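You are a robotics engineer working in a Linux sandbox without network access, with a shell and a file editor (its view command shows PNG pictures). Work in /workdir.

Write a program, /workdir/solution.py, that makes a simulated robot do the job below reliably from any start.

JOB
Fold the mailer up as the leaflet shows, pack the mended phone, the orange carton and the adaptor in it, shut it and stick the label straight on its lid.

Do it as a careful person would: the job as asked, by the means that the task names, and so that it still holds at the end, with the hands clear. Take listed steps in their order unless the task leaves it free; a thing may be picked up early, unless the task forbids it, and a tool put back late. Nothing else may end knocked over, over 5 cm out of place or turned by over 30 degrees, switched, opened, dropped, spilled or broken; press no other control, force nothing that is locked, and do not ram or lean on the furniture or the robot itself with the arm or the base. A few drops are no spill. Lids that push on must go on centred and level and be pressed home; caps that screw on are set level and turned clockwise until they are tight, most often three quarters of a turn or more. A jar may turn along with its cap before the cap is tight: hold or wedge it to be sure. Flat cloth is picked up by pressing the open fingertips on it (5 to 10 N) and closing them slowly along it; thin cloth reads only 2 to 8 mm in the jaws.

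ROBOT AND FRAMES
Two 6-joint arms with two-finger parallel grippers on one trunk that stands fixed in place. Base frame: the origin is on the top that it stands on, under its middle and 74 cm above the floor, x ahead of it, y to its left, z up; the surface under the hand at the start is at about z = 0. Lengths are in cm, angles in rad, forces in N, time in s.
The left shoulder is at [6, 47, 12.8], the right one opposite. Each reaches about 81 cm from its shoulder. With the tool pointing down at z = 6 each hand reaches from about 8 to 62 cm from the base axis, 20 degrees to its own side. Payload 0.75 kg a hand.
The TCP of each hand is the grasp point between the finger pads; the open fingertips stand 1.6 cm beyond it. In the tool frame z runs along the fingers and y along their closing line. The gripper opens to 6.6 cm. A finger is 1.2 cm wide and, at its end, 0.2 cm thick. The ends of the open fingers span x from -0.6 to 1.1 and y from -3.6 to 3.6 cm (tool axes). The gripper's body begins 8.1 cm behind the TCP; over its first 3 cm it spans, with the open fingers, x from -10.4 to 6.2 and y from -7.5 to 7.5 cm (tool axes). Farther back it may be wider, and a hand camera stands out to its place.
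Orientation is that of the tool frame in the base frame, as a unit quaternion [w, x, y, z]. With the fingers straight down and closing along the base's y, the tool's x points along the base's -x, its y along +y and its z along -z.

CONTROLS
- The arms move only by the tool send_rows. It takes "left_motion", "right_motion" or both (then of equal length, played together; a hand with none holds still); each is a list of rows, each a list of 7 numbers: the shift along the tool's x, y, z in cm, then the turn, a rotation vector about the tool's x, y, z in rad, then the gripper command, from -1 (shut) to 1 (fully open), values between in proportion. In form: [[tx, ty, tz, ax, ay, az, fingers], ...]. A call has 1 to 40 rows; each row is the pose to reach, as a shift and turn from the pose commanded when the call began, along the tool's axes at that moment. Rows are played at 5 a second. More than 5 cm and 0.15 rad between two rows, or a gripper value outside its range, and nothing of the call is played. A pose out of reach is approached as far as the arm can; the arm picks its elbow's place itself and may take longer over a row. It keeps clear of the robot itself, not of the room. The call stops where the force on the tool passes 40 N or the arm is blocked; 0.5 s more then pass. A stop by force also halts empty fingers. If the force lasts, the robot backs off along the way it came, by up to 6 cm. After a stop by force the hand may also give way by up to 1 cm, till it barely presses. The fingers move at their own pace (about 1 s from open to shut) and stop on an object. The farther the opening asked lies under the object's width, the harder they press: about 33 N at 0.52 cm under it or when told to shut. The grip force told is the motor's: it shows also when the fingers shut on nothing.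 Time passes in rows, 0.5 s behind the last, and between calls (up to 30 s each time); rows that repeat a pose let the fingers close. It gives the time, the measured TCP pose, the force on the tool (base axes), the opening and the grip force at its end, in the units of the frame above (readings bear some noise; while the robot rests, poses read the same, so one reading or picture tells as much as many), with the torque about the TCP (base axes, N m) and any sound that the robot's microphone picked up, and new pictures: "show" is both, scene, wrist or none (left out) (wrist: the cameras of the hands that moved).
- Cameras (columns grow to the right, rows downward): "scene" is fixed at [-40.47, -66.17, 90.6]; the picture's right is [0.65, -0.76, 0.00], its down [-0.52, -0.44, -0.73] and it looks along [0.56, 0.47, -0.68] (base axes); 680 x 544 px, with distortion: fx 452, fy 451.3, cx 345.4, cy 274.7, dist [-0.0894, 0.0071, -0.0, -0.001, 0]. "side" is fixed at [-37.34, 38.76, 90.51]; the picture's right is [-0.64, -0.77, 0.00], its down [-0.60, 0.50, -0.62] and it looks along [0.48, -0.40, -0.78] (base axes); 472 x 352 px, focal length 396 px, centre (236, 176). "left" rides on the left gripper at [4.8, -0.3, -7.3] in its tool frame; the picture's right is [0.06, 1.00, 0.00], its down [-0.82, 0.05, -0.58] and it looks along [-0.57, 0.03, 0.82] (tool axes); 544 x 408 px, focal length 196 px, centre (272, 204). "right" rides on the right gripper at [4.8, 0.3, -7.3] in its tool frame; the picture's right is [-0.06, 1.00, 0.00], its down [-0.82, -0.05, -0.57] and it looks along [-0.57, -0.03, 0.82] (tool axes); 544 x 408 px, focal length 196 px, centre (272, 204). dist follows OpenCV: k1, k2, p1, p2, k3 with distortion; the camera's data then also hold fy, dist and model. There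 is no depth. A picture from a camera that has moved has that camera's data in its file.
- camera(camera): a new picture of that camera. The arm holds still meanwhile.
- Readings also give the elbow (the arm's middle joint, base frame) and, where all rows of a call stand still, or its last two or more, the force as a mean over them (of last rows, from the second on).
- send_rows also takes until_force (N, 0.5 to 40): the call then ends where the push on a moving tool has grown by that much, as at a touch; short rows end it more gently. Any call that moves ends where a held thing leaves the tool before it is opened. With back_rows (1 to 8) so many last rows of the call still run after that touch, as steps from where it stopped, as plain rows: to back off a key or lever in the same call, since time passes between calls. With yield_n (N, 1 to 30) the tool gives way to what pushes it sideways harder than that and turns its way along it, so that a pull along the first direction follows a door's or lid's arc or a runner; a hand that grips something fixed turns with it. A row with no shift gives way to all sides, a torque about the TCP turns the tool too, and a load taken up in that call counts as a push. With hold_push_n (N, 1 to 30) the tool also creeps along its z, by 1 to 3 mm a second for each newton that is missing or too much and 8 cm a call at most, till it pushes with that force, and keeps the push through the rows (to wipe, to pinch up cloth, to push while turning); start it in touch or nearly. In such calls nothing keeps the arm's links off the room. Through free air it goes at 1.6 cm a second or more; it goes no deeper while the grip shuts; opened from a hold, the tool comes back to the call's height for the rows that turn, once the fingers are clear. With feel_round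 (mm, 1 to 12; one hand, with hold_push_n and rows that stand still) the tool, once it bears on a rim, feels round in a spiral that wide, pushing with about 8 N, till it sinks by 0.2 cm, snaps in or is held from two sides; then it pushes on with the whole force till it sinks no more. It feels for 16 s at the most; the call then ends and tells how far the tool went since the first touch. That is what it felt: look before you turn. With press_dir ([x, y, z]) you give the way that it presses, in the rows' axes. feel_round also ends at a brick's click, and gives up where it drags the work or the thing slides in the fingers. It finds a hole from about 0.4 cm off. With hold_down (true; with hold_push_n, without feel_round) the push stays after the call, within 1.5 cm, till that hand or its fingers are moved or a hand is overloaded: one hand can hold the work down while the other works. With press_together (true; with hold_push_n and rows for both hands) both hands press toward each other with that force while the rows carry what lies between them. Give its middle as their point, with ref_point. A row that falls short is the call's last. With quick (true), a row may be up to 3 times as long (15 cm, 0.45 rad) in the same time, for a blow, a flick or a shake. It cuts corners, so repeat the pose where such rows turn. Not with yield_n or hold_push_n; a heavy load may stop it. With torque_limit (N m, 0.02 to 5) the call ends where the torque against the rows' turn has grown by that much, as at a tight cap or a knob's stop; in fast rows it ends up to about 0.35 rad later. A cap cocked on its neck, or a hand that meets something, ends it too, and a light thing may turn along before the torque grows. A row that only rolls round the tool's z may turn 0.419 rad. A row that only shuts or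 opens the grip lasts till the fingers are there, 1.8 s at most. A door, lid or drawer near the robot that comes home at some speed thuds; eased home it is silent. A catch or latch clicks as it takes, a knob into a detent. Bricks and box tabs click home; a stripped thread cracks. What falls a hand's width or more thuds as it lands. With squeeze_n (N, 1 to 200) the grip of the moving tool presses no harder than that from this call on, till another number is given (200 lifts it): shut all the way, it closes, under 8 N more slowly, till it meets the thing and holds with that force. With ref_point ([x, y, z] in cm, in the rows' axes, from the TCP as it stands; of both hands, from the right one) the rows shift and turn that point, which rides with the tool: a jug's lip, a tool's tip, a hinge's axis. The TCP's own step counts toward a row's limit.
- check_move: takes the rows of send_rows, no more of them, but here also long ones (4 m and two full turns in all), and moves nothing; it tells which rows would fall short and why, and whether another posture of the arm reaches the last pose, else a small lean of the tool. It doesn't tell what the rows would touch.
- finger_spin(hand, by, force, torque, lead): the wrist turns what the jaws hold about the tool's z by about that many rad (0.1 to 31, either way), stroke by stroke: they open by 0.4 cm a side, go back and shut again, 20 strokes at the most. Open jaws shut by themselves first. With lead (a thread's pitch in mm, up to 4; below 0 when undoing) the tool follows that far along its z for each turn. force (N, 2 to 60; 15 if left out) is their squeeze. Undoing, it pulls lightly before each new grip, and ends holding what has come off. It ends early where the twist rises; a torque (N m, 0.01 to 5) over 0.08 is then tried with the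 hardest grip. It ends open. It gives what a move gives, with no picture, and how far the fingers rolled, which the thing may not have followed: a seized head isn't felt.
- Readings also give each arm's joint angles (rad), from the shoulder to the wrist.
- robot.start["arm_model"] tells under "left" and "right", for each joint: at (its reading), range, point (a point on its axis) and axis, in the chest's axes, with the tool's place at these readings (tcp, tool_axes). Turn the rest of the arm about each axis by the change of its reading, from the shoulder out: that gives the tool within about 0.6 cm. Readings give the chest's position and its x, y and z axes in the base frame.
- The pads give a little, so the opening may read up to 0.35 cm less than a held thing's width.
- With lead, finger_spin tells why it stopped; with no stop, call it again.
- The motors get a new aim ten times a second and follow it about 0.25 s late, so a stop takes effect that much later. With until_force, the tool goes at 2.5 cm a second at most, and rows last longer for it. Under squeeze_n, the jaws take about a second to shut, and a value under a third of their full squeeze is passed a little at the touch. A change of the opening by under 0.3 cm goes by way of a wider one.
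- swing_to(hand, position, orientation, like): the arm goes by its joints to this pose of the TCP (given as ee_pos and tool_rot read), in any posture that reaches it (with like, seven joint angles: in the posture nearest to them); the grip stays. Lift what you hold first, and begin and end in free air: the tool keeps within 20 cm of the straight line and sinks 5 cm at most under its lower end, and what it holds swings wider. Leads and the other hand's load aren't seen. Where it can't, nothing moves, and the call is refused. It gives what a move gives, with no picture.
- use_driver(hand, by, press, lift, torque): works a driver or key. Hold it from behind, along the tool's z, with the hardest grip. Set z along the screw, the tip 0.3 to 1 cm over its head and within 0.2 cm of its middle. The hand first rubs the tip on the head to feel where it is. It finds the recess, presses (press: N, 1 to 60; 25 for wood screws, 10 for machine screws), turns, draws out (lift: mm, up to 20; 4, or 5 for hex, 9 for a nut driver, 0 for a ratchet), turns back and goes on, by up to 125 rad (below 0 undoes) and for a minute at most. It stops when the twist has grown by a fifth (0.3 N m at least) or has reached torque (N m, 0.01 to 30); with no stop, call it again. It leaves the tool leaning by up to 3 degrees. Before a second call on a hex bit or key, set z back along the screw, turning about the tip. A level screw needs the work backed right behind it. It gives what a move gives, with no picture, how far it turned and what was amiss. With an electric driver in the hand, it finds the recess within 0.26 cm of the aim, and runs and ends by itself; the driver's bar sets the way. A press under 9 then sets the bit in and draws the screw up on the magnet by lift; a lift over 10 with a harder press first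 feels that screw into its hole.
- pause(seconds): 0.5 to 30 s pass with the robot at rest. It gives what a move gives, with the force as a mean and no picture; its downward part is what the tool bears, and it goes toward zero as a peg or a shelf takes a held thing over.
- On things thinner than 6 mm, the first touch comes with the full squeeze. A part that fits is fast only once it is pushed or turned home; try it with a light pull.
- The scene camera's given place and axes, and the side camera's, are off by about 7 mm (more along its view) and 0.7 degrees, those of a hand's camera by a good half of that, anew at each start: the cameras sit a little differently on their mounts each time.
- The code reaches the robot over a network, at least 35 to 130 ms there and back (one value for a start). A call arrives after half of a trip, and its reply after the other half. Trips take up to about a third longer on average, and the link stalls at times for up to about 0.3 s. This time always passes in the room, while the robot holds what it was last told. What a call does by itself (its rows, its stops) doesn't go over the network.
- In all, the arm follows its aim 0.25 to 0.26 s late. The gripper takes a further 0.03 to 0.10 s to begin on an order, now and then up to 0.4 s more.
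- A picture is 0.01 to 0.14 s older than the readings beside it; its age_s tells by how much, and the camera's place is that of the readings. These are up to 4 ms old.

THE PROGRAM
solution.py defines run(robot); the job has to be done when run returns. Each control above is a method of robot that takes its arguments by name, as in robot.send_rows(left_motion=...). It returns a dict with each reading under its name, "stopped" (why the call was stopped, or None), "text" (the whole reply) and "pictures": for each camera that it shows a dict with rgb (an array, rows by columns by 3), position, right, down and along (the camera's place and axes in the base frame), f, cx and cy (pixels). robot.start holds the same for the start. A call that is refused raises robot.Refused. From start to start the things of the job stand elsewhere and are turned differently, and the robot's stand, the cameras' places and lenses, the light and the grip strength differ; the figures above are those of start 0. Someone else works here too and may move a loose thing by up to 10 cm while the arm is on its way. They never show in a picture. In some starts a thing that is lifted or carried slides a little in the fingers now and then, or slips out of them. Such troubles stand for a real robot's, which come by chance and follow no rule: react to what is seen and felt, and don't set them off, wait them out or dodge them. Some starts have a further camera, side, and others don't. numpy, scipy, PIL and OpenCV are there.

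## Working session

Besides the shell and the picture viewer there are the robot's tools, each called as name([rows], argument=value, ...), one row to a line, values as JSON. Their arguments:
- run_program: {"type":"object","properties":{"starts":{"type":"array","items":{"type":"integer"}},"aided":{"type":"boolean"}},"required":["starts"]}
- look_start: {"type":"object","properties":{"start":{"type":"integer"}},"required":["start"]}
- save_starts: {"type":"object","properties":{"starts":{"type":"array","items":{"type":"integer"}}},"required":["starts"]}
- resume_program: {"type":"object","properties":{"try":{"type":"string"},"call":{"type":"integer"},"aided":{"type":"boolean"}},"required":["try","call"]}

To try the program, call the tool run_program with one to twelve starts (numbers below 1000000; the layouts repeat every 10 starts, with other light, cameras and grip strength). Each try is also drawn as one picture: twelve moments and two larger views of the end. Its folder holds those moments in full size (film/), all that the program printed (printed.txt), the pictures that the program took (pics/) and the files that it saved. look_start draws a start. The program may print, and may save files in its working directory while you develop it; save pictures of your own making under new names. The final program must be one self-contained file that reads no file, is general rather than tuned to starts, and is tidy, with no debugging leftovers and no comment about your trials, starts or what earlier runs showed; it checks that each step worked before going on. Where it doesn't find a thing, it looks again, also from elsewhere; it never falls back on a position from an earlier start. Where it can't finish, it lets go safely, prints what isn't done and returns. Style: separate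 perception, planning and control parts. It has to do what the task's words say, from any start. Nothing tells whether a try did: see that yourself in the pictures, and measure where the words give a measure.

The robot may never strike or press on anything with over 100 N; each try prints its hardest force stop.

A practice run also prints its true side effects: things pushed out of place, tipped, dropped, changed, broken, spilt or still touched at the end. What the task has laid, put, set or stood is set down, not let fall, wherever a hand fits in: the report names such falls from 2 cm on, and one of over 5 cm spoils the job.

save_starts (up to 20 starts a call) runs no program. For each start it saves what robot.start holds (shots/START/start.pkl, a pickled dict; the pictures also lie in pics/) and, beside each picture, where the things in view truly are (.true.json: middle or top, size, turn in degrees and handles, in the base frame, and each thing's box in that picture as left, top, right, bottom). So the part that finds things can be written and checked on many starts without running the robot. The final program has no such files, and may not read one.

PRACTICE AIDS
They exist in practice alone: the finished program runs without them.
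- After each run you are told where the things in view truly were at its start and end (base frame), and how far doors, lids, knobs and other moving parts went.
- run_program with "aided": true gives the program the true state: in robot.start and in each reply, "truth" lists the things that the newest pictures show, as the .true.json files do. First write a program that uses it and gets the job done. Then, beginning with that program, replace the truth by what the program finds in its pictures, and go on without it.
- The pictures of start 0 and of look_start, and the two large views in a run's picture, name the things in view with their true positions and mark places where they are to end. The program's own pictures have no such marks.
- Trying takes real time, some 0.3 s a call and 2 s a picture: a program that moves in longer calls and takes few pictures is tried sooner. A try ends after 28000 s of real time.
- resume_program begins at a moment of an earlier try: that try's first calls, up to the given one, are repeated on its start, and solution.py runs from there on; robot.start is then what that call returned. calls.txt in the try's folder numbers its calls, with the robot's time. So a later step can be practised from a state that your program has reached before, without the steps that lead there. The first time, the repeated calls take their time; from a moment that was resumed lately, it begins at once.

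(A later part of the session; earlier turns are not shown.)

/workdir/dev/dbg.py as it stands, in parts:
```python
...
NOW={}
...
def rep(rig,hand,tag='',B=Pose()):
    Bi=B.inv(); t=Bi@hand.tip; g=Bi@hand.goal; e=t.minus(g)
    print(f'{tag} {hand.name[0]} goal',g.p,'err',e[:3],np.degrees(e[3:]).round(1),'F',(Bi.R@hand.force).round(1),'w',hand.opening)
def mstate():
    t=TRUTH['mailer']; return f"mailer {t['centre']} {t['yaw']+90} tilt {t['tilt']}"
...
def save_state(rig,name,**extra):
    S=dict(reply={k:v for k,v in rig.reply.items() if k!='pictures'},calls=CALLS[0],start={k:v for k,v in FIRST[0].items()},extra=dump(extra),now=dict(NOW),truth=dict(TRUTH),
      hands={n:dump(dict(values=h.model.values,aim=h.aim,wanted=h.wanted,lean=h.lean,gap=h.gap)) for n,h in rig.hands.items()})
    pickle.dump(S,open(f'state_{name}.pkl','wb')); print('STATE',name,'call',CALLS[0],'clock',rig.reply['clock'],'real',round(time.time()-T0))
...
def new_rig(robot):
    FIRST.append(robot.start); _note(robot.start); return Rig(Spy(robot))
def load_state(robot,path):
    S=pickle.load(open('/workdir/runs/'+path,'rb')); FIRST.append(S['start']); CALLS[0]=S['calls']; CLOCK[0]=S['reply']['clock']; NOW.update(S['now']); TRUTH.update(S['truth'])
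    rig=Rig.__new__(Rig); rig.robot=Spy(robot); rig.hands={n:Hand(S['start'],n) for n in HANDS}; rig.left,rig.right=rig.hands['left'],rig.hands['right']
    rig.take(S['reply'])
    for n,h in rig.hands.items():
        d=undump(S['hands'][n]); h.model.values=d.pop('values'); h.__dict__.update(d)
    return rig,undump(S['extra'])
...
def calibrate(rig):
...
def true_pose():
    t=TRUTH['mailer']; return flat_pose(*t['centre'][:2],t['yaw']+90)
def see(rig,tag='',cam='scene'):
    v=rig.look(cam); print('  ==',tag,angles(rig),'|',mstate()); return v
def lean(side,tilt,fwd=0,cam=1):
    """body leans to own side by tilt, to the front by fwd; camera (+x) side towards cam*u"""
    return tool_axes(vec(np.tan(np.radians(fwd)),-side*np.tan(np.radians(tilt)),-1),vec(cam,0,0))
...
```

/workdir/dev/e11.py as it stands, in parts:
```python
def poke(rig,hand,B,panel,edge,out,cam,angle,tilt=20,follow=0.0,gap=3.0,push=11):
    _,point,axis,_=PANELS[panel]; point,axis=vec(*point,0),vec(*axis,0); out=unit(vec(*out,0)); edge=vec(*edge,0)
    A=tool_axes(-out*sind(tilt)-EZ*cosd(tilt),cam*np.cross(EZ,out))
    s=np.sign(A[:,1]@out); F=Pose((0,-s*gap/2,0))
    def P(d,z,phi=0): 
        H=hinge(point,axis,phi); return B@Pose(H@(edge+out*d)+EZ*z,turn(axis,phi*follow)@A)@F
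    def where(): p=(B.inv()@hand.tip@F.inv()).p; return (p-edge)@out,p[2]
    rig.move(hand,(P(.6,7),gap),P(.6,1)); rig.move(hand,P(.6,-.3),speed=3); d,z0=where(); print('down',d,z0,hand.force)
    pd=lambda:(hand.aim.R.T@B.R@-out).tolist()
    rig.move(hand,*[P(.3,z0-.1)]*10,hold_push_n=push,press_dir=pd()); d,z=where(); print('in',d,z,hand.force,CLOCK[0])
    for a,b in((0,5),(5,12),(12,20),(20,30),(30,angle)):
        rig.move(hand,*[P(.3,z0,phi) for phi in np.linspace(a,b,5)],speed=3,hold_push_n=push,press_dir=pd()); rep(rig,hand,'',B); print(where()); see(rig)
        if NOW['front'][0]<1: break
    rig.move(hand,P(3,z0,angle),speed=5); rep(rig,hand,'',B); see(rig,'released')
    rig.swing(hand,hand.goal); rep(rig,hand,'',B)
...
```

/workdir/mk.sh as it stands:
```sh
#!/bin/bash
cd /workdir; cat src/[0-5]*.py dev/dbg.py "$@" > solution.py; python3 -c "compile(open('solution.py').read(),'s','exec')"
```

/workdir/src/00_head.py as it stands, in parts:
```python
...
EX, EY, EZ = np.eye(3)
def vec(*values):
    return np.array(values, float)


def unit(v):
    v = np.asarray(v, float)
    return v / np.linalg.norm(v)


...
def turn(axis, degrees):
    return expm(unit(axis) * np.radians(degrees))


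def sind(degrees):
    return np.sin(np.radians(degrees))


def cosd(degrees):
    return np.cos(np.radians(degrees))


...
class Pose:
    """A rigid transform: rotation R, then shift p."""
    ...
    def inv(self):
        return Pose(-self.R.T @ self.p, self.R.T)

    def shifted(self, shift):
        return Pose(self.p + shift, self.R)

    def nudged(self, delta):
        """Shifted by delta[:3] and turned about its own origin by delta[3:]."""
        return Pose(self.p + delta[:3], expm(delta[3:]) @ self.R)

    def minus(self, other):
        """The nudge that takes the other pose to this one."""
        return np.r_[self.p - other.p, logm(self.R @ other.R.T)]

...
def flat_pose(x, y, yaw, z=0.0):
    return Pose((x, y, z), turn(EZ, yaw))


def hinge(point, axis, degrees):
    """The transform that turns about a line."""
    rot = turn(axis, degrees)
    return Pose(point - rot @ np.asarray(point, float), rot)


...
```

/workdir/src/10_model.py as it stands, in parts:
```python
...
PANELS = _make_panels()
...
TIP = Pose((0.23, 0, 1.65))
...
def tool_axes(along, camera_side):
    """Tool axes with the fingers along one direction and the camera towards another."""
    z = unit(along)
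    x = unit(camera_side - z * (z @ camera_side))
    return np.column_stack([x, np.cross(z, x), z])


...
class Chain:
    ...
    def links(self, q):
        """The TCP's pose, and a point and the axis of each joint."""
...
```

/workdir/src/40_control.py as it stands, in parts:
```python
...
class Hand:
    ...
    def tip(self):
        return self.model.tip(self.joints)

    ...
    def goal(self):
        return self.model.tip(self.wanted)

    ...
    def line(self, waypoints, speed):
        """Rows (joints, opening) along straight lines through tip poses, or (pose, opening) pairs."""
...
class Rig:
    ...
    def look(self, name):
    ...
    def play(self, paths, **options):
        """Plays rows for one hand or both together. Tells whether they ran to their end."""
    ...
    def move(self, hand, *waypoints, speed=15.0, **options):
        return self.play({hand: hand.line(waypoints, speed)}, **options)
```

resume_program(try="013_start4", call=32, aided=true)

```text
start 4: the program ran to its end; ended at 83 s after 21 calls; force stops 0; side effects: send box is still touched; picture: runs/020_start4/film.png
truly, at the start (base frame, cm): mailer middle [17.5, -6.2, 0.2], turned -90.0 degrees; mended phone middle [5.6, 23.2, 0.8], turned -80.0 degrees; mailer inside top [17.9, -6.2, 0.3], turned -90.0 degrees; orange carton middle [15.2, 32.7, 0.8], turned -48.0 degrees; adaptor middle [33.2, 15.6, 1.1], turned -78.0 degrees; label middle [29.4, -33.5, 7.5], turned -90.0 degrees; mailer lid middle [36.8, -6.2, 0.2], turned to -0.0 degrees (shut 90.0, open 0.0); mailer back wall middle [27.3, -6.2, 0.2], turned to -0.0 degrees (shut 90.0, open 0.0); mailer right lid wing middle [36.8, -18.0, 0.2], turned to 0.0 degrees (shut 90.0, open 0.0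); mailer tuck flap middle [46.0, -6.2, 0.2], turned to -0.0 degrees (shut 90.0, open 0.0); mailer right back ear middle [27.1, -18.9, 0.2], turned to 0.0 degrees (shut 90.0, open 0.0); mailer left lid wing middle [36.8, 5.7, 0.2], turned to 0.0 degrees (shut 90.0, open 0.0); brown tape roll middle [54.5, 40.0, 2.4], turned -90.0 degrees; mailer left back ear middle [27.1, 6.6, 0.2], turned to 0.0 degrees (shut 90.0, open 0.0); mailer right outer wall middle [17.5, -20.1, 0.2], turned to 0.0 degrees (shut 90.0, open 0.0); label feeder middle [33.2, -33.4, 3.8], turned -90.0 degrees
truly, at the end (base frame, cm): mailer middle [21.3, -5.1, 0.2], turned -87.0 degrees; mended phone middle [5.6, 23.2, 0.8], turned -80.0 degrees; mailer inside top [21.7, -5.1, 0.3], turned -87.0 degrees; orange carton middle [15.2, 32.7, 0.8], turned -48.0 degrees; adaptor middle [33.2, 15.6, 1.1], turned -78.0 degrees; label middle [29.4, -33.5, 7.5], turned -90.0 degrees; mailer right front ear middle [12.3, -18.3, 0.2], turned to 0.1 degrees (shut 90.0, open 0.0); mailer left outer wall middle [20.6, 8.8, 0.2], turned to 0.0 degrees (shut 90.0, open 0.0); mailer front wall middle [11.6, -5.6, 0.2], turned to 0.0 degrees (shut 90.0, open 0.0); mailer left front ear middle [11.1, 7.2, 0.2], turned to 0.0 degrees (shut 90.0, open 0.0); mailer left wall top middle [20.4, 12.7, 0.2], turned to 0.0 degrees (shut 90.0, open 0.0); mailer right outer wall middle [22.0, -19.0, 0.2], turned to 0.0 degrees (shut 90.0, open 0.0); mailer back wall middle [31.0, -4.6, 0.2], turned to 0.0 degrees (shut 90.0, open 0.0); mailer left back ear middle [30.2, 8.1, 0.2], turned to 0.0 degrees (shut 90.0, open 0.0); mailer right wall top middle [22.1, -22.9, 0.2], turned to 0.0 degrees (shut 90.0, open 0.0);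 mailer left inner wall middle [20.2, 16.5, 0.2], turned to 0.0 degrees (shut 90.0, open 0.0)
truly, parts that move: mailer lid turns from 90 (shut) to 0 (open) degrees: -0 at the start, -0 to -0 on the way, 0 at the end; mailer back wall turns from 90 (shut) to 0 (open) degrees: -0 at the start, -0 to -0 on the way, 0 at the end; mailer right lid wing turns from 90 (shut) to 0 (open) degrees: 0 at the start, 0 to 0 on the way, 0 at the end; mailer tuck flap turns from 90 (shut) to 0 (open) degrees: -0 at the start, -0 to -0 on the way, -0 at the end; mailer right back ear turns from 90 (shut) to 0 (open) degrees: 0 at the start, 0 to 0 on the way, 0 at the end; mailer left lid wing turns from 90 (shut) to 0 (open) degrees: 0 at the start, 0 to 0 on the way, 0 at the end; mailer left back ear turns from 90 (shut) to 0 (open) degrees: 0 at the start, 0 to 0 on the way, 0 at the end; mailer right outer wall turns from 90 (shut) to 0 (open) degrees: 0 at the start, 0 to 0.1 on the way, 0 at the end
hold l goal [-2.   5.  -0.4] err [ 0.05 -0.06  0.65] [-0.9 -0.3 -0.2] F [ 0.7  4.  14. ] w 0.0
down [-0.67 -0.02 -0.2 ] [0.1 1.9 7.2] 2.98 (0.0, 72.0) mailer [20.9, -5.1, 0.2] 1.0 tilt 0
in [ 0.42  0.29 -0.21] [-6.7 -8.8  9. ] 3.04 (0.0, 73.8) mailer [20.9, -5.1, 0.2] 1.0 tilt 0
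15 [ 0.51  0.25 -0.14] [-6.4  3.   6.8] 3.04 (0.1, 75.3) mailer [21.0, -5.1, 0.2] 1.0 tilt 0
22 [ 0.53  0.2  -0.12] [-2.9 -3.3  5.1] 3.01 (0.1, 76.5) mailer [21.0, -5.1, 0.2] 1.0 tilt 0
30 [ 0.62  0.49 -0.05] [-2.4 -9.5  2.2] 3.01 (0.1, 77.7) mailer [21.0, -5.1, 0.2] 1.0 tilt 0
   >> call 46 right hand out of reach, approached as far as the arm can: row 2 (row 2: the arm would meet the robot's body; short by 0.2 cm and 0.052 rad)
38 [ 0.66  0.53 -0.04] [-1.3 -7.7  3.3] 3.01 (0.1, 78.8) mailer [21.0, -5.1, 0.2] 1.0 tilt 0
(-1.8, 0.3) [ 0.83  0.32 -0.03] [-8.6  9.3 -3.8] 3.04 (0.0, 80.0) mailer [21.1, -5.1, 0.2] 2.0 tilt 0
(-2.2, 0.6) [2.25 0.09 0.29] [-0.5  9.4 -5.5] 2.98 (0.0, 81.2) mailer [21.3, -5.1, 0.2] 3.0 tilt 0
(-2.5, 1.5) [2.68 0.26 1.21] [-0.1  1.2 -7.2] 2.98 (0.0, 82.7) mailer [21.3, -5.1, 0.2] 3.0 tilt 0
STATE b call 53 clock 82.7 real 49
```

```bash
cd /workdir && ls runs/020_start4/pics runs/019_start4/pics | grep png | tr '\n' ' '; python3 - <<'E'
import cv2,numpy as np,glob
ims=[]
for r,idx in(('020',(0,1,3,5,6,7)),('019',(0,2,3,9,11,12))):
    fs=sorted(glob.glob(f'runs/{r}_start4/pics/*right.png'))
    fs=[f for f in fs if not f.split('/')[-1].startswith('000')]
    row=[]
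    for i in idx:
        if i<len(fs):
            im=cv2.imread(fs[i])[135:205,285:330]; im=cv2.resize(im,None,fx=5,fy=5,interpolation=cv2.INTER_CUBIC); cv2.putText(im,fs[i].split('/')[-1][:3],(3,15),0,.5,(255,255,255)); row.append(im)
    while len(row)<6: row.append(row[0]*0)
    ims.append(np.hstack(row))
cv2.imwrite('pics/a.png',np.vstack(ims))
E
```

```text
046_scene.png 054_right.png 056_right.png 059_right.png 061_right.png 063_right.png 065_right.png 068_right.png 074_right.png 076_right.png 078_right.png 080_right.png 082_right.png 085_right.png 087_right.png 046_scene.png 052_right.png 054_right.png 056_right.png 059_right.png 061_right.png 063_right.png 065_right.png 067_right.png 070_right.png 
```

View /workdir/pics/a.png

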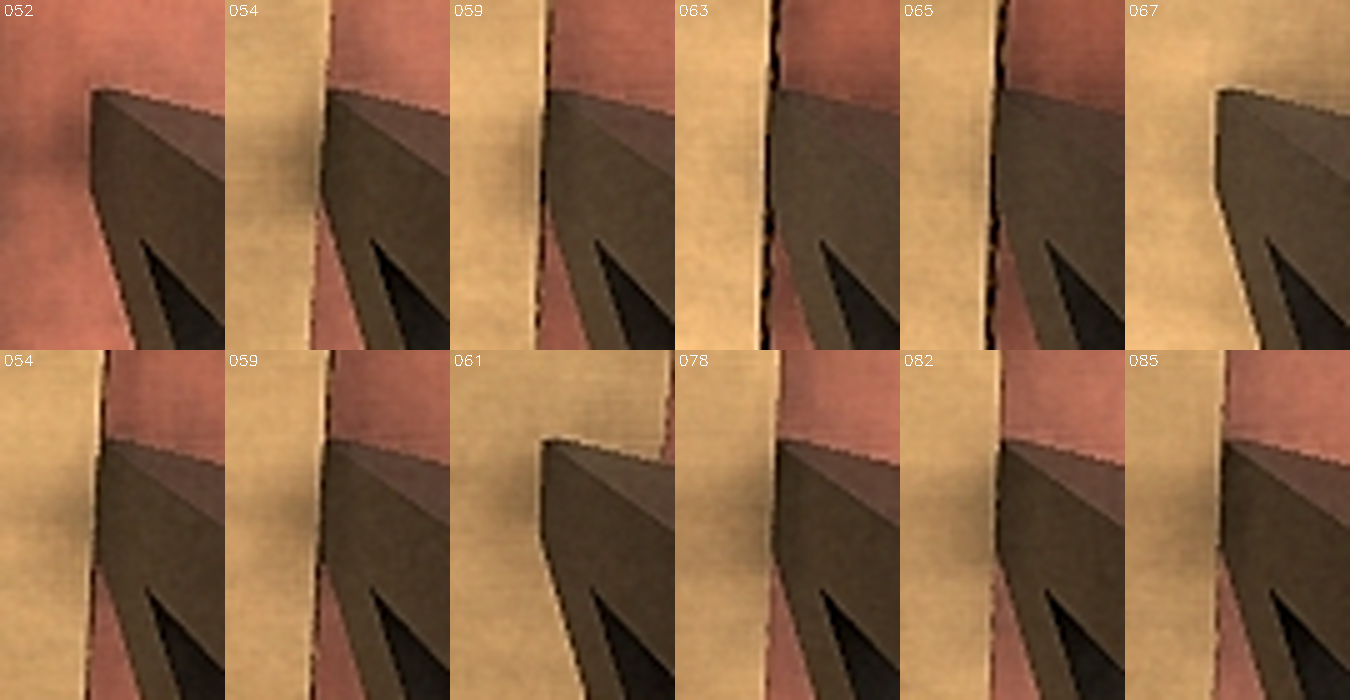

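```bash
cd /workdir && cat >> dev/dbg.py <<'E'
def drag(rig,B,target):
    L,R=rig.left,rig.right
    H={h:Pose((13.8,h.side*12.3,0),lean(h.side,12)) for h in (L,R)}
    def both(f,speed=15): rig.play({h:h.line(f(h),speed) for h in (L,R)})
    both(lambda h:[(B@H[h].shifted(vec(0,h.side*3,10)),0),B@H[h].shifted(vec(.3,h.side*1.2,1))])
    both(lambda h:[B@H[h].shifted(vec(.3,h.side*1.2,-.3))],3)
    z={h:h.tip.p[2]-.12 for h in (L,R)}; print(z.values())
    d=target.minus(B)
    both(lambda h:[B.nudged(d*k/4)@H[h].shifted(z[h]*EZ) for k in range(5)],4)
    both(lambda h:[h.goal.shifted(3*EZ)],5); see(rig)
    return true_pose()
E
cat > dev/e13.py <<'E'
def run(robot):
    rig=new_rig(robot); cal=calibrate(rig); save_state(rig,'cal',B=cal.blank)
    B=drag(rig,cal.blank,flat_pose(25,-8,0))
    save_state(rig,'a',B=B)
E
./mk.sh dev/e13.py
```

```text
(no output)
```

run_program(starts=[2], aided=true)

```text
start 2: the program ran to its end; ended at 59 s after 29 calls; force stops 0; side effects: none; picture: runs/021_start2/film.png
truly, at the start (base frame, cm): mailer middle [19.9, -4.8, 0.2], turned -102.0 degrees; mended phone middle [6.2, 21.9, 0.8], turned -108.0 degrees; mailer inside top [20.3, -4.9, 0.3], turned -102.0 degrees; orange carton middle [6.2, 33.3, 0.8], turned -110.0 degrees; adaptor middle [27.7, 23.9, 1.1], turned -108.0 degrees; label middle [24.0, -46.6, 7.5], turned -78.0 degrees; mailer lid middle [38.7, -8.9, 0.2], turned to -0.0 degrees (shut 90.0, open 0.0); mailer back wall middle [29.4, -6.9, 0.2], turned to -0.0 degrees (shut 90.0, open 0.0); mailer right lid wing middle [36.2, -20.5, 0.2], turned to 0.0 degrees (shut 90.0, open 0.0); mailer right back ear middle [26.6, -19.3, 0.2], turned to 0.0 degrees (shut 90.0, open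 0.0); mailer tuck flap middle [47.7, -10.9, 0.2], turned to -0.0 degrees (shut 90.0, open 0.0); mailer left lid wing middle [41.3, 2.6, 0.2], turned to 0.0 degrees (shut 90.0, open 0.0); mailer left inner wall middle [24.6, 16.3, 0.2], turned to 0.0 degrees (shut 90.0, open 0.0); mailer right outer wall middle [17.0, -18.4, 0.2], turned to 0.0 degrees (shut 90.0, open 0.0); mailer left back ear middle [32.0, 5.6, 0.2], turned to 0.0 degrees (shut 90.0, open 0.0); mailer left wall top middle [23.7, 12.5, 0.2], turned to 0.0 degrees (shut 90.0, open 0.0)
truly, at the end (base frame, cm): mailer middle [25.0, -7.1, 0.2], turned -92.0 degrees; mended phone middle [6.2, 21.9, 0.8], turned -108.0 degrees; mailer inside top [25.4, -7.1, 0.3], turned -92.0 degrees; orange carton middle [6.2, 33.3, 0.8], turned -110.0 degrees; adaptor middle [27.7, 23.9, 1.1], turned -108.0 degrees; label middle [24.0, -46.6, 7.5], turned -78.0 degrees; mailer left back ear middle [35.0, 5.3, 0.2], turned to 0.0 degrees (shut 90.0, open 0.0); mailer right back ear middle [34.2, -20.2, 0.2], turned to 0.1 degrees (shut 90.0, open 0.0); mailer right lid wing middle [43.9, -19.6, 0.2], turned to -0.0 degrees (shut 90.0, open 0.0); mailer left lid wing middle [44.7, 4.1, 0.2], turned to 0.0 degrees (shut 90.0, open 0.0); mailer back wall middle [34.7, -7.4, 0.2], turned to -0.0 degrees (shut 90.0, open 0.0); mailer lid middle [44.3, -7.8, 0.2], turned to 0.0 degrees (shut 90.0, open 0.0); mailer left outer wall middle [25.5, 6.8, 0.2], turned to 0.0 degrees (shut 90.0, open 0.0); mailer right outer wall middle [24.6, -21.0, 0.2], turned to -0.0 degrees (shut 90.0, open 0.0); mailer left wall top middle [25.6, 10.7, 0.2], turned to 0.0 degrees (shut 90.0, open 0.0); mailer right wall top middle [24.4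, -24.9, 0.2], turned to 0.0 degrees (shut 90.0, open 0.0)
truly, parts that move: mailer lid turns from 90 (shut) to 0 (open) degrees: -0 at the start, -0 to -0 on the way, 0 at the end; mailer back wall turns from 90 (shut) to 0 (open) degrees: -0 at the start, -0 to -0 on the way, -0 at the end; mailer right lid wing turns from 90 (shut) to 0 (open) degrees: 0 at the start, 0 to 0 on the way, -0 at the end; mailer right back ear turns from 90 (shut) to 0 (open) degrees: 0 at the start, 0 to 0.1 on the way, 0.1 at the end; mailer tuck flap turns from 90 (shut) to 0 (open) degrees: -0 at the start, -0 to -0 on the way, -0 at the end; mailer left lid wing turns from 90 (shut) to 0 (open) degrees: 0 at the start, 0 to 0 on the way, 0 at the end; mailer left inner wall turns from 90 (shut) to 0 (open) degrees: 0 at the start, 0 to 0 on the way, 0 at the end; mailer right outer wall turns from 90 (shut) to 0 (open) degrees: 0 at the start, 0 to 0 on the way, -0 at the end
fingers True [ 0.52  0.06 -0.39]
[0.55 1.18 1.34 0.85 0.63]
fingers True [-0.39 -0.03 -0.26]
[0.55 1.18 1.33 0.84 0.64 0.99 0.44 0.42 0.42 0.72]
[ 0.52  1.   -0.83 -2.68  1.69 -1.77] [-0.02 -0.06  0.04] [ 0.05 -0.24] [ 0.53  0.08 -0.36]
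[ 0.16  0.24 -0.08 -0.58  0.63 -0.43] [ 0.02  0.06 -0.04] [-0.07 -0.14] [-0.31 -0.03 -0.27]
[19.8 -4.8  0. ] -12.450737860394621 mailer [19.9, -4.8, 0.2] -12.0 tilt 0
STATE cal call 24 clock 46.7 real 64
dict_values([np.float64(-0.3307656099590087), np.float64(-0.2720092606895471)])
  ==   | mailer [25.0, -7.1, 0.2] -2.0 tilt 0
STATE a call 29 clock 59.3 real 86
```

```bash
cd /workdir && cat > dev/e14.py <<'E'
def run(robot):
    rig,S=load_state(robot,'021_start2/state_a.pkl'); B=S['B']; L,R=rig.left,rig.right; hand=R
    rig.move(L,L.goal.shifted(5*EZ)); rig.move(R,R.goal.shifted(5*EZ),B@Pose((-12,-14,10),lean(-1,10)))
    rig.move(L,B@Pose((-2,-5,5),lean(1,25,-25,-1)),B@Pose((-2,-5,1.3),lean(1,25,-25,-1))); rig.move(L,L.goal.shifted(-1.9*EZ),speed=3); rep(rig,L,'hold',B)
    out=vec(-1,0,0); edge=vec(-13.25,-8,0); gap=3
    F=Pose((0,-gap/2,0))
    for tilt,yaw,pre,speed in((10,0,1.5,1),(10,0,1.5,4),(4,0,1.5,2),(20,0,1.5,2),(10,25,1.5,2),(10,0,2.5,2),(4,0,.7,2),(20,0,2.5,2)):
        B=true_pose(); gap=3 if tilt>9 else 6; F=Pose((0,-gap/2,0))
        A=turn(EZ,yaw)@tool_axes(-out*sind(tilt)-EZ*cosd(tilt),np.cross(EZ,out))
        def P(d,z): return B@Pose(edge+out*d+EZ*z,A)@F
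        def where(): p=(B.inv()@hand.tip@F.inv()).p; return (p-edge).round(2)
        def tell(tag): rig.look('right'); print('   ',tag,where(),hand.force,NOW['front'][0])
        print(tilt,yaw,pre,speed,mstate())
        rig.move(hand,(P(.8,2),gap),P(.8,.6)); rig.move(hand,P(.8,-.4),speed=3); z0=where()[2]
        rig.move(hand,P(-pre,z0-.1),speed=2); d=-where()[0]; print('    in',where(),hand.force)
        rig.move(hand,P(d-pre,z0+1.1),speed=speed); tell('up')
        if NOW['front'][0]>3:
            rig.move(hand,P(d-pre,z0+.2),speed=1); rig.move(hand,P(.8,z0+.2),speed=2); tell('left')
        rig.move(hand,hand.goal.shifted(EZ),P(-1,1.5),P(-1,0),P(-1,1.5),speed=5)
E
./mk.sh dev/e14.py
```

```text
(no output)
```

resume_program(try="021_start2", call=29, aided=true)

```text
start 2: the program ran to its end; ended at 168 s after 76 calls; force stops 0; side effects: send box is still touched; picture: runs/022_start2/film.png
truly, at the start (base frame, cm): mailer middle [19.9, -4.8, 0.2], turned -102.0 degrees; mended phone middle [6.2, 21.9, 0.8], turned -108.0 degrees; mailer inside top [20.3, -4.9, 0.3], turned -102.0 degrees; orange carton middle [6.2, 33.3, 0.8], turned -110.0 degrees; adaptor middle [27.7, 23.9, 1.1], turned -108.0 degrees; label middle [24.0, -46.6, 7.5], turned -78.0 degrees; mailer lid middle [38.7, -8.9, 0.2], turned to -0.0 degrees (shut 90.0, open 0.0); mailer back wall middle [29.4, -6.9, 0.2], turned to -0.0 degrees (shut 90.0, open 0.0); mailer right lid wing middle [36.2, -20.5, 0.2], turned to 0.0 degrees (shut 90.0, open 0.0); mailer right back ear middle [26.6, -19.3, 0.2], turned to 0.0 degrees (shut 90.0, open 0.0); mailer tuck flap middle [47.7, -10.9, 0.2], turned to -0.0 degrees (shut 90.0, open 0.0); mailer left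 lid wing middle [41.3, 2.6, 0.2], turned to 0.0 degrees (shut 90.0, open 0.0); mailer left inner wall middle [24.6, 16.3, 0.2], turned to 0.0 degrees (shut 90.0, open 0.0); mailer right outer wall middle [17.0, -18.4, 0.2], turned to 0.0 degrees (shut 90.0, open 0.0); mailer left back ear middle [32.0, 5.6, 0.2], turned to 0.0 degrees (shut 90.0, open 0.0); mailer left wall top middle [23.7, 12.5, 0.2], turned to 0.0 degrees (shut 90.0, open 0.0)
truly, at the end (base frame, cm): mailer middle [27.1, -6.8, 0.2], turned -88.0 degrees; mended phone middle [6.2, 21.9, 0.8], turned -108.0 degrees; mailer inside top [27.5, -6.8, 0.3], turned -88.0 degrees; orange carton middle [6.2, 33.3, 0.8], turned -110.0 degrees; adaptor middle [27.7, 23.9, 1.1], turned -108.0 degrees; label middle [24.0, -46.6, 7.5], turned -78.0 degrees; mailer right front ear middle [17.9, -19.8, 0.2], turned to 0.0 degrees (shut 90.0, open 0.0); mailer front wall middle [17.4, -7.1, 0.2], turned to 1.0 degrees (shut 90.0, open 0.0); mailer right outer wall middle [27.5, -20.7, 0.2], turned to 0.1 degrees (shut 90.0, open 0.0); mailer back wall middle [36.8, -6.5, 0.2], turned to 0.0 degrees (shut 90.0, open 0.0); mailer right wall top middle [27.6, -24.6, 0.2], turned to -0.0 degrees (shut 90.0, open 0.0); mailer right back ear middle [37.0, -19.3, 0.2], turned to 0.2 degrees (shut 90.0, open 0.0); mailer right inner wall middle [27.7, -28.4, 0.2], turned to 0.0 degrees (shut 90.0, open 0.0); mailer left outer wall middle [26.7, 7.1, 0.2], turned to 0.0 degrees (shut 90.0, open 0.0); mailer left front ear middle [17.1, 5.7, 0.2], turned to 0.2 degrees (shut 90.0, open 0.0); mailer left back ear middle [36.3, 6.2, 0.2], turned to 0.2 degrees (shut 90.0, open 0.0)
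truly, parts that move: mailer lid turns from 90 (shut) to 0 (open) degrees: -0 at the start, -0 to -0 on the way, 0 at the end; mailer back wall turns from 90 (shut) to 0 (open) degrees: -0 at the start, -0 to 0.1 on the way, 0 at the end; mailer right lid wing turns from 90 (shut) to 0 (open) degrees: 0 at the start, 0 to 0 on the way, -0 at the end; mailer right back ear turns from 90 (shut) to 0 (open) degrees: 0 at the start, 0 to 0.2 on the way, 0.2 at the end; mailer tuck flap turns from 90 (shut) to 0 (open) degrees: -0 at the start, -0 to -0 on the way, -0 at the end; mailer left lid wing turns from 90 (shut) to 0 (open) degrees: 0 at the start, 0 to 0 on the way, 0 at the end; mailer left inner wall turns from 90 (shut) to 0 (open) degrees: 0 at the start, 0 to 0 on the way, 0 at the end; mailer right outer wall turns from 90 (shut) to 0 (open) degrees: 0 at the start, 0 to 0.1 on the way, 0.1 at the end
hold l goal [-2.  -5.  -0.6] err [-0.15 -0.17  0.78] [-0.6  0.4 -0.3] F [ 0.   1.6 10.9] w 0.0
10 0 1.5 1 mailer [25.0, -7.1, 0.2] -2.0 tilt 0
    in [ 0.01  0.22 -0.18] [ -9.1 -12.    5. ]
    up [0.31 0.14 0.77] [ -6.3  -0.7 -10.2] 7.5
    left [-0.62  0.02  0.06] [ 1.3 10.6 -4.9] 0.0
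10 0 1.5 4 mailer [25.3, -7.2, 0.2] -2.0 tilt 0
    in [-0.02  0.21 -0.18] [-10.9  -8.6   6.5]
    up [0.11 0.16 0.72] [ -7.6  -1.4 -10.6] 7.6
    left [-0.81 -0.01  0.07] [ 1.  10.4 -5.1] 1.2
4 0 1.5 2 mailer [25.4, -7.2, 0.2] -1.0 tilt 0
    in [-0.11  0.06 -0.23] [-11.7 -14.5   7.2]
    up [-0.08  0.06  0.57] [ -7.1  -1.4 -10.5] 7.6
    left [-0.74  0.1   0.04] [ 3.5 10.9 -3.3] 1.2
20 0 1.5 2 mailer [25.4, -7.2, 0.2] -1.0 tilt 0
    in [ 0.02  0.18 -0.09] [-9.1 -3.3 -4.2]
    up [0.17 0.19 0.66] [ -6.5  -0.2 -10.2] 8.1
    left [-0.82  0.21  0.04] [ 1.  -8.7  0.1] 1.2
10 25 1.5 2 mailer [25.6, -7.2, 0.2] -1.0 tilt 0
    in [-0.32  0.2  -0.18] [-11.4 -14.5   6.8]
    up [-0.24  0.17  0.7 ] [ -7.3  -0.5 -10.9] 8.2
    left [-0.69  0.11  0.05] [ 1.2  9.4 -4.5] 1.1
10 0 2.5 2 mailer [25.6, -7.2, 0.2] -1.0 tilt 0
    in [ 0.17  0.27 -0.16] [-16.  -17.4  13.2]
    up [1.02 0.16 0.68] [ -9.6  -0.9 -10.4] 7.9
    left [-0.72  0.06  0.04] [ 1.6 10.5 -5. ] 1.0
4 0 0.7 2 mailer [26.4, -7.0, 0.2] 1.0 tilt 0
    in [-0.12  0.16 -0.23] [-5.8 -8.1  6.4]
    up [-0.08  0.17  0.75] [ -1.8   1.  -11.2] 8.6
    left [-0.74  0.13 -0.13] [ 2.3 11.4 -2.6] 0.9
20 0 2.5 2 mailer [26.4, -7.0, 0.2] 1.0 tilt 0
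    in [-0.01  0.33 -0.1 ] [-18.7 -11.5  15.4]
    up [0.77 0.32 0.68] [ -9.5  -2.  -10.4] 7.7
    left [-0.71 -0.06  0.02] [ 1.9  7.6 -6.4] 1.0
```

```bash
cd /workdir && head -14 $(ls -d runs/* | tail -1)/printed.txt
```

```text
hold l goal [-2.  -5.  -0.6] err [-0.15 -0.17  0.78] [-0.6  0.4 -0.3] F [ 0.   1.6 10.9] w 0.0
10 0 1.5 1 mailer [25.0, -7.1, 0.2] -2.0 tilt 0
    in [ 0.01  0.22 -0.18] [ -9.1 -12.    5. ]
    up [0.31 0.14 0.77] [ -6.3  -0.7 -10.2] 7.5
    left [-0.62  0.02  0.06] [ 1.3 10.6 -4.9] 0.0
10 0 1.5 4 mailer [25.3, -7.2, 0.2] -2.0 tilt 0
    in [-0.02  0.21 -0.18] [-10.9  -8.6   6.5]
    up [0.11 0.16 0.72] [ -7.6  -1.4 -10.6] 7.6
    left [-0.81 -0.01  0.07] [ 1.  10.4 -5.1] 1.2
4 0 1.5 2 mailer [25.4, -7.2, 0.2] -1.0 tilt 0
    in [-0.11  0.06 -0.23] [-11.7 -14.5   7.2]
    up [-0.08  0.06  0.57] [ -7.1  -1.4 -10.5] 7.6
    left [-0.74  0.1   0.04] [ 3.5 10.9 -3.3] 1.2
20 0 1.5 2 mailer [25.4, -7.2, 0.2] -1.0 tilt 0
```

```bash
cd /workdir
cat > dev/e15.py <<'E'
def poke(rig,hand,B,panel,edge,out,cam,angle,pre,tilt=20,gap=3.0):
    _,point,axis,_=PANELS[panel]; point,axis=vec(*point,0),vec(*axis,0); out=unit(vec(*out,0)); edge=vec(*edge,0)
    A=tool_axes(-out*sind(tilt)-EZ*cosd(tilt),cam*np.cross(EZ,out))
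    s=np.sign(A[:,1]@out); F=Pose((0,-s*gap/2,0))
    def P(d,z,phi=0): return B@Pose(hinge(point,axis,phi)@edge+out*d+EZ*z,A)@F
    def where(): p=(B.inv()@hand.tip@F.inv()).p; return (p-edge)@out,p[2]
    rig.move(hand,(P(.9,5),gap),P(.9,.7)); rig.move(hand,P(.9,-.45),speed=3); d,z0=where(); print('down',d,z0,hand.force)
    rig.move(hand,P(-pre*.7,z0-.1),speed=2); d,z=where(); print('in',d,z,hand.force); KL(rig,hand)
    rig.move(hand,P(d-pre*.6,z0+.8),P(d-pre*.6,z0+.2),P(d+.7,z0+.2),P(d+.7,z0-.15),speed=2); see(rig,'gap',hand.name)
    rig.move(hand,P(d-pre,z0-.1),speed=2); print('in',where(),hand.force); KL(rig,hand)
    rig.move(hand,*[P(d-pre,z0,phi) for phi in np.linspace(5,angle,9)],speed=4); print(where(),hand.force); see(rig,'up',hand.name)
    rig.move(hand,hand.goal.shifted(B.R@out*(pre+2.5)),speed=5); see(rig,'released')
def KL(rig,h):
    pose,pts,ax=h.chain.links(h.joints); J=np.cross(ax,(pose@TIP.p-pts)/100)
    print('   K',h.name,'dq',(h.joints-h.wanted)*1000,'JtF',J@h.force)
def run(robot):
    rig,S=load_state(robot,'021_start2/state_a.pkl'); B=S['B']; L,R=rig.left,rig.right; hand=R
    rig.move(L,L.goal.shifted(5*EZ)); rig.move(R,R.goal.shifted(5*EZ),B@Pose((-12,-14,10),lean(-1,10)))
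    H=B@Pose((-4,-4,.3),lean(1,25,-25,-1))
    rig.move(L,H.shifted(5*EZ),H.shifted(EZ)); KL(rig,L); rig.move(L,H.shifted(-1.25*EZ),speed=3); rep(rig,L,'hold',B); KL(rig,L)
    poke(rig,R,B,'front',(-13.25,-7),(-1,0),1,45,1.6)
    save_state(rig,'a',B=B)
    rig.move(L,H.shifted(2*EZ),B@Pose((10,28,18),lean(1,25,0,-1)))
    A=lean(-1,15,10,-1)
    rig.move(R,(B@Pose((-14,-4,8),A),0),B@Pose((-11.5,-4,4),A)); rig.move(R,B@Pose((-12,-4,-.2),A),speed=3); rep(rig,R,'pedal',B); see(rig)
    save_state(rig,'b',B=B)
E
./mk.sh dev/e15.py
```

```text
(no output)
```

resume_program(try="021_start2", call=29, aided=true)

```text
start 2: the program ran to its end; ended at 98 s after 18 calls; force stops 0; side effects: send box front is still touched; picture: runs/023_start2/film.png
truly, at the start (base frame, cm): mailer middle [19.9, -4.8, 0.2], turned -102.0 degrees; mended phone middle [6.2, 21.9, 0.8], turned -108.0 degrees; mailer inside top [20.3, -4.9, 0.3], turned -102.0 degrees; orange carton middle [6.2, 33.3, 0.8], turned -110.0 degrees; adaptor middle [27.7, 23.9, 1.1], turned -108.0 degrees; label middle [24.0, -46.6, 7.5], turned -78.0 degrees; mailer lid middle [38.7, -8.9, 0.2], turned to -0.0 degrees (shut 90.0, open 0.0); mailer back wall middle [29.4, -6.9, 0.2], turned to -0.0 degrees (shut 90.0, open 0.0); mailer right lid wing middle [36.2, -20.5, 0.2], turned to 0.0 degrees (shut 90.0, open 0.0); mailer right back ear middle [26.6, -19.3, 0.2], turned to 0.0 degrees (shut 90.0, open 0.0); mailer tuck flap middle [47.7, -10.9, 0.2], turned to -0.0 degrees (shut 90.0, open 0.0); mailer left lid wing middle [41.3, 2.6, 0.2], turned to 0.0 degrees (shut 90.0, open 0.0); mailer left inner wall middle [24.6, 16.3, 0.2], turned to 0.0 degrees (shut 90.0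, open 0.0); mailer right outer wall middle [17.0, -18.4, 0.2], turned to 0.0 degrees (shut 90.0, open 0.0); mailer left back ear middle [32.0, 5.6, 0.2], turned to 0.0 degrees (shut 90.0, open 0.0); mailer left wall top middle [23.7, 12.5, 0.2], turned to 0.0 degrees (shut 90.0, open 0.0)
truly, at the end (base frame, cm): mailer middle [25.1, -7.2, 0.2], turned -92.0 degrees; mended phone middle [6.2, 21.9, 0.8], turned -108.0 degrees; mailer inside top [25.5, -7.2, 0.3], turned -92.0 degrees; orange carton middle [6.2, 33.3, 0.8], turned -110.0 degrees; adaptor middle [27.7, 23.9, 1.1], turned -108.0 degrees; label middle [24.0, -46.6, 7.5], turned -78.0 degrees; mailer front wall middle [15.4, -6.9, 0.2], turned to -0.0 degrees (shut 90.0, open 0.0); mailer right front ear middle [15.2, -19.7, 0.2], turned to 0.0 degrees (shut 90.0, open 0.0); mailer right outer wall middle [24.7, -21.1, 0.2], turned to 0.0 degrees (shut 90.0, open 0.0); mailer left front ear middle [15.9, 5.8, 0.2], turned to 0.0 degrees (shut 90.0, open 0.0); mailer right wall top middle [24.6, -25.0, 0.2], turned to 0.0 degrees (shut 90.0, open 0.0); mailer right inner wall middle [24.5, -28.8, 0.2], turned to 0.0 degrees (shut 90.0, open 0.0); mailer left outer wall middle [25.5, 6.7, 0.2], turned to 0.1 degrees (shut 90.0, open 0.0); mailer back wall middle [34.8, -7.5, 0.2], turned to -0.0 degrees (shut 90.0, open 0.0); mailer left inner wall middle [25.7, 14.4, 0.2], turned to 0.0 degrees (shut 90.0, open 0.0); mailer right back ear middle [34.3, -20.2, 0.2], turned to 0.1 degrees (shut 90.0, open 0.0)
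truly, parts that move: mailer lid turns from 90 (shut) to 0 (open) degrees: -0 at the start, -0 to -0 on the way, 0 at the end; mailer back wall turns from 90 (shut) to 0 (open) degrees: -0 at the start, -0 to -0 on the way, -0 at the end; mailer right lid wing turns from 90 (shut) to 0 (open) degrees: 0 at the start, 0 to 0 on the way, -0 at the end; mailer right back ear turns from 90 (shut) to 0 (open) degrees: 0 at the start, 0 to 0.1 on the way, 0.1 at the end; mailer tuck flap turns from 90 (shut) to 0 (open) degrees: -0 at the start, -0 to -0 on the way, -0 at the end; mailer left lid wing turns from 90 (shut) to 0 (open) degrees: 0 at the start, 0 to 0 on the way, 0 at the end; mailer left inner wall turns from 90 (shut) to 0 (open) degrees: 0 at the start, 0 to 0 on the way, 0 at the end; mailer right outer wall turns from 90 (shut) to 0 (open) degrees: 0 at the start, 0 to 0.1 on the way, 0 at the end
   K left dq [ 0.59  1.18  2.21  2.05  0.91 -0.21] JtF [-0.58 -2.67 -2.06  0.51 -0.66  0.01]
hold l goal [-4.   -4.   -0.95] err [-0.07 -0.23  1.12] [-0.9  0.7 -0.1] F [-0.7  5.  14.6] w 0.0
   K left dq [ -2.69 -10.42 -11.25  14.61  17.3   -0.23] JtF [-0.46 -8.13 -3.53  1.28  0.75  0.01]
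down 0.846554252091174 -0.16926243561691723 [-1.2  1.6 10.6]
in 0.021610023819730984 -0.1457031030502971 [-7.8  3.   1.7]
   K right dq [33.91 -4.09  0.49  4.07  8.68  1.08] JtF [ 2.81 -0.95 -1.63  0.94 -1.05  0.02]
  == gap  | mailer [25.0, -7.2, 0.2] -2.0 tilt 0
in (np.float64(-0.021593809587116652), np.float64(-0.1250680409364574)) [-9.8  5.4  2.8]
   K right dq [42.45 -5.   -0.75 10.32  4.33 -7.2 ] JtF [ 3.66 -1.61 -2.84  1.08 -1.65  0.02]
(np.float64(-3.700693388839966), np.float64(4.999615583370285)) [ 0.5  0.1 -7.1]
  == up  | mailer [25.1, -7.2, 0.2] -2.0 tilt 0
  == released  | mailer [25.1, -7.2, 0.2] -2.0 tilt 0
STATE a call 43 clock 87.7 real 46
pedal r goal [-12.   -4.   -0.2] err [0.02 0.13 0.35] [-0.  -0.2  0.1] F [-0.7 -2.7 12.9] w 0.0
  ==   | mailer [25.1, -7.2, 0.2] -2.0 tilt 0
STATE b call 47 clock 98.2 real 61
```

```bash
cd /workdir && ls && wc -l src/*.py dev/*.py
```

```text
an1.py
an2.py
an3.py
an4.py
an5.py
an6.py
an7.py
an8.py
dev
geo.py
lay.py
mk.sh
mont.py
pics
rect0.py
runs
shots
show_truth.py
solution.py
src
start0
t1.py
  110 src/00_head.py
  151 src/10_model.py
  247 src/20_vision.py
  133 src/40_control.py
   60 dev/base.py
   99 dev/dbg.py
   22 dev/e1.py
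   14 dev/e10.py
   20 dev/e11.py
   16 dev/e12.py
    4 dev/e13.py
   19 dev/e14.py
   26 dev/e15.py
   19 dev/e2.py
   30 dev/e3.py
   12 dev/e4.py
   14 dev/e5.py
   17 dev/e6.py
   24 dev/e7.py
   29 dev/e8.py
   14 dev/e9.py
   30 dev/kin.py
   56 dev/model.py
 1166 total
```

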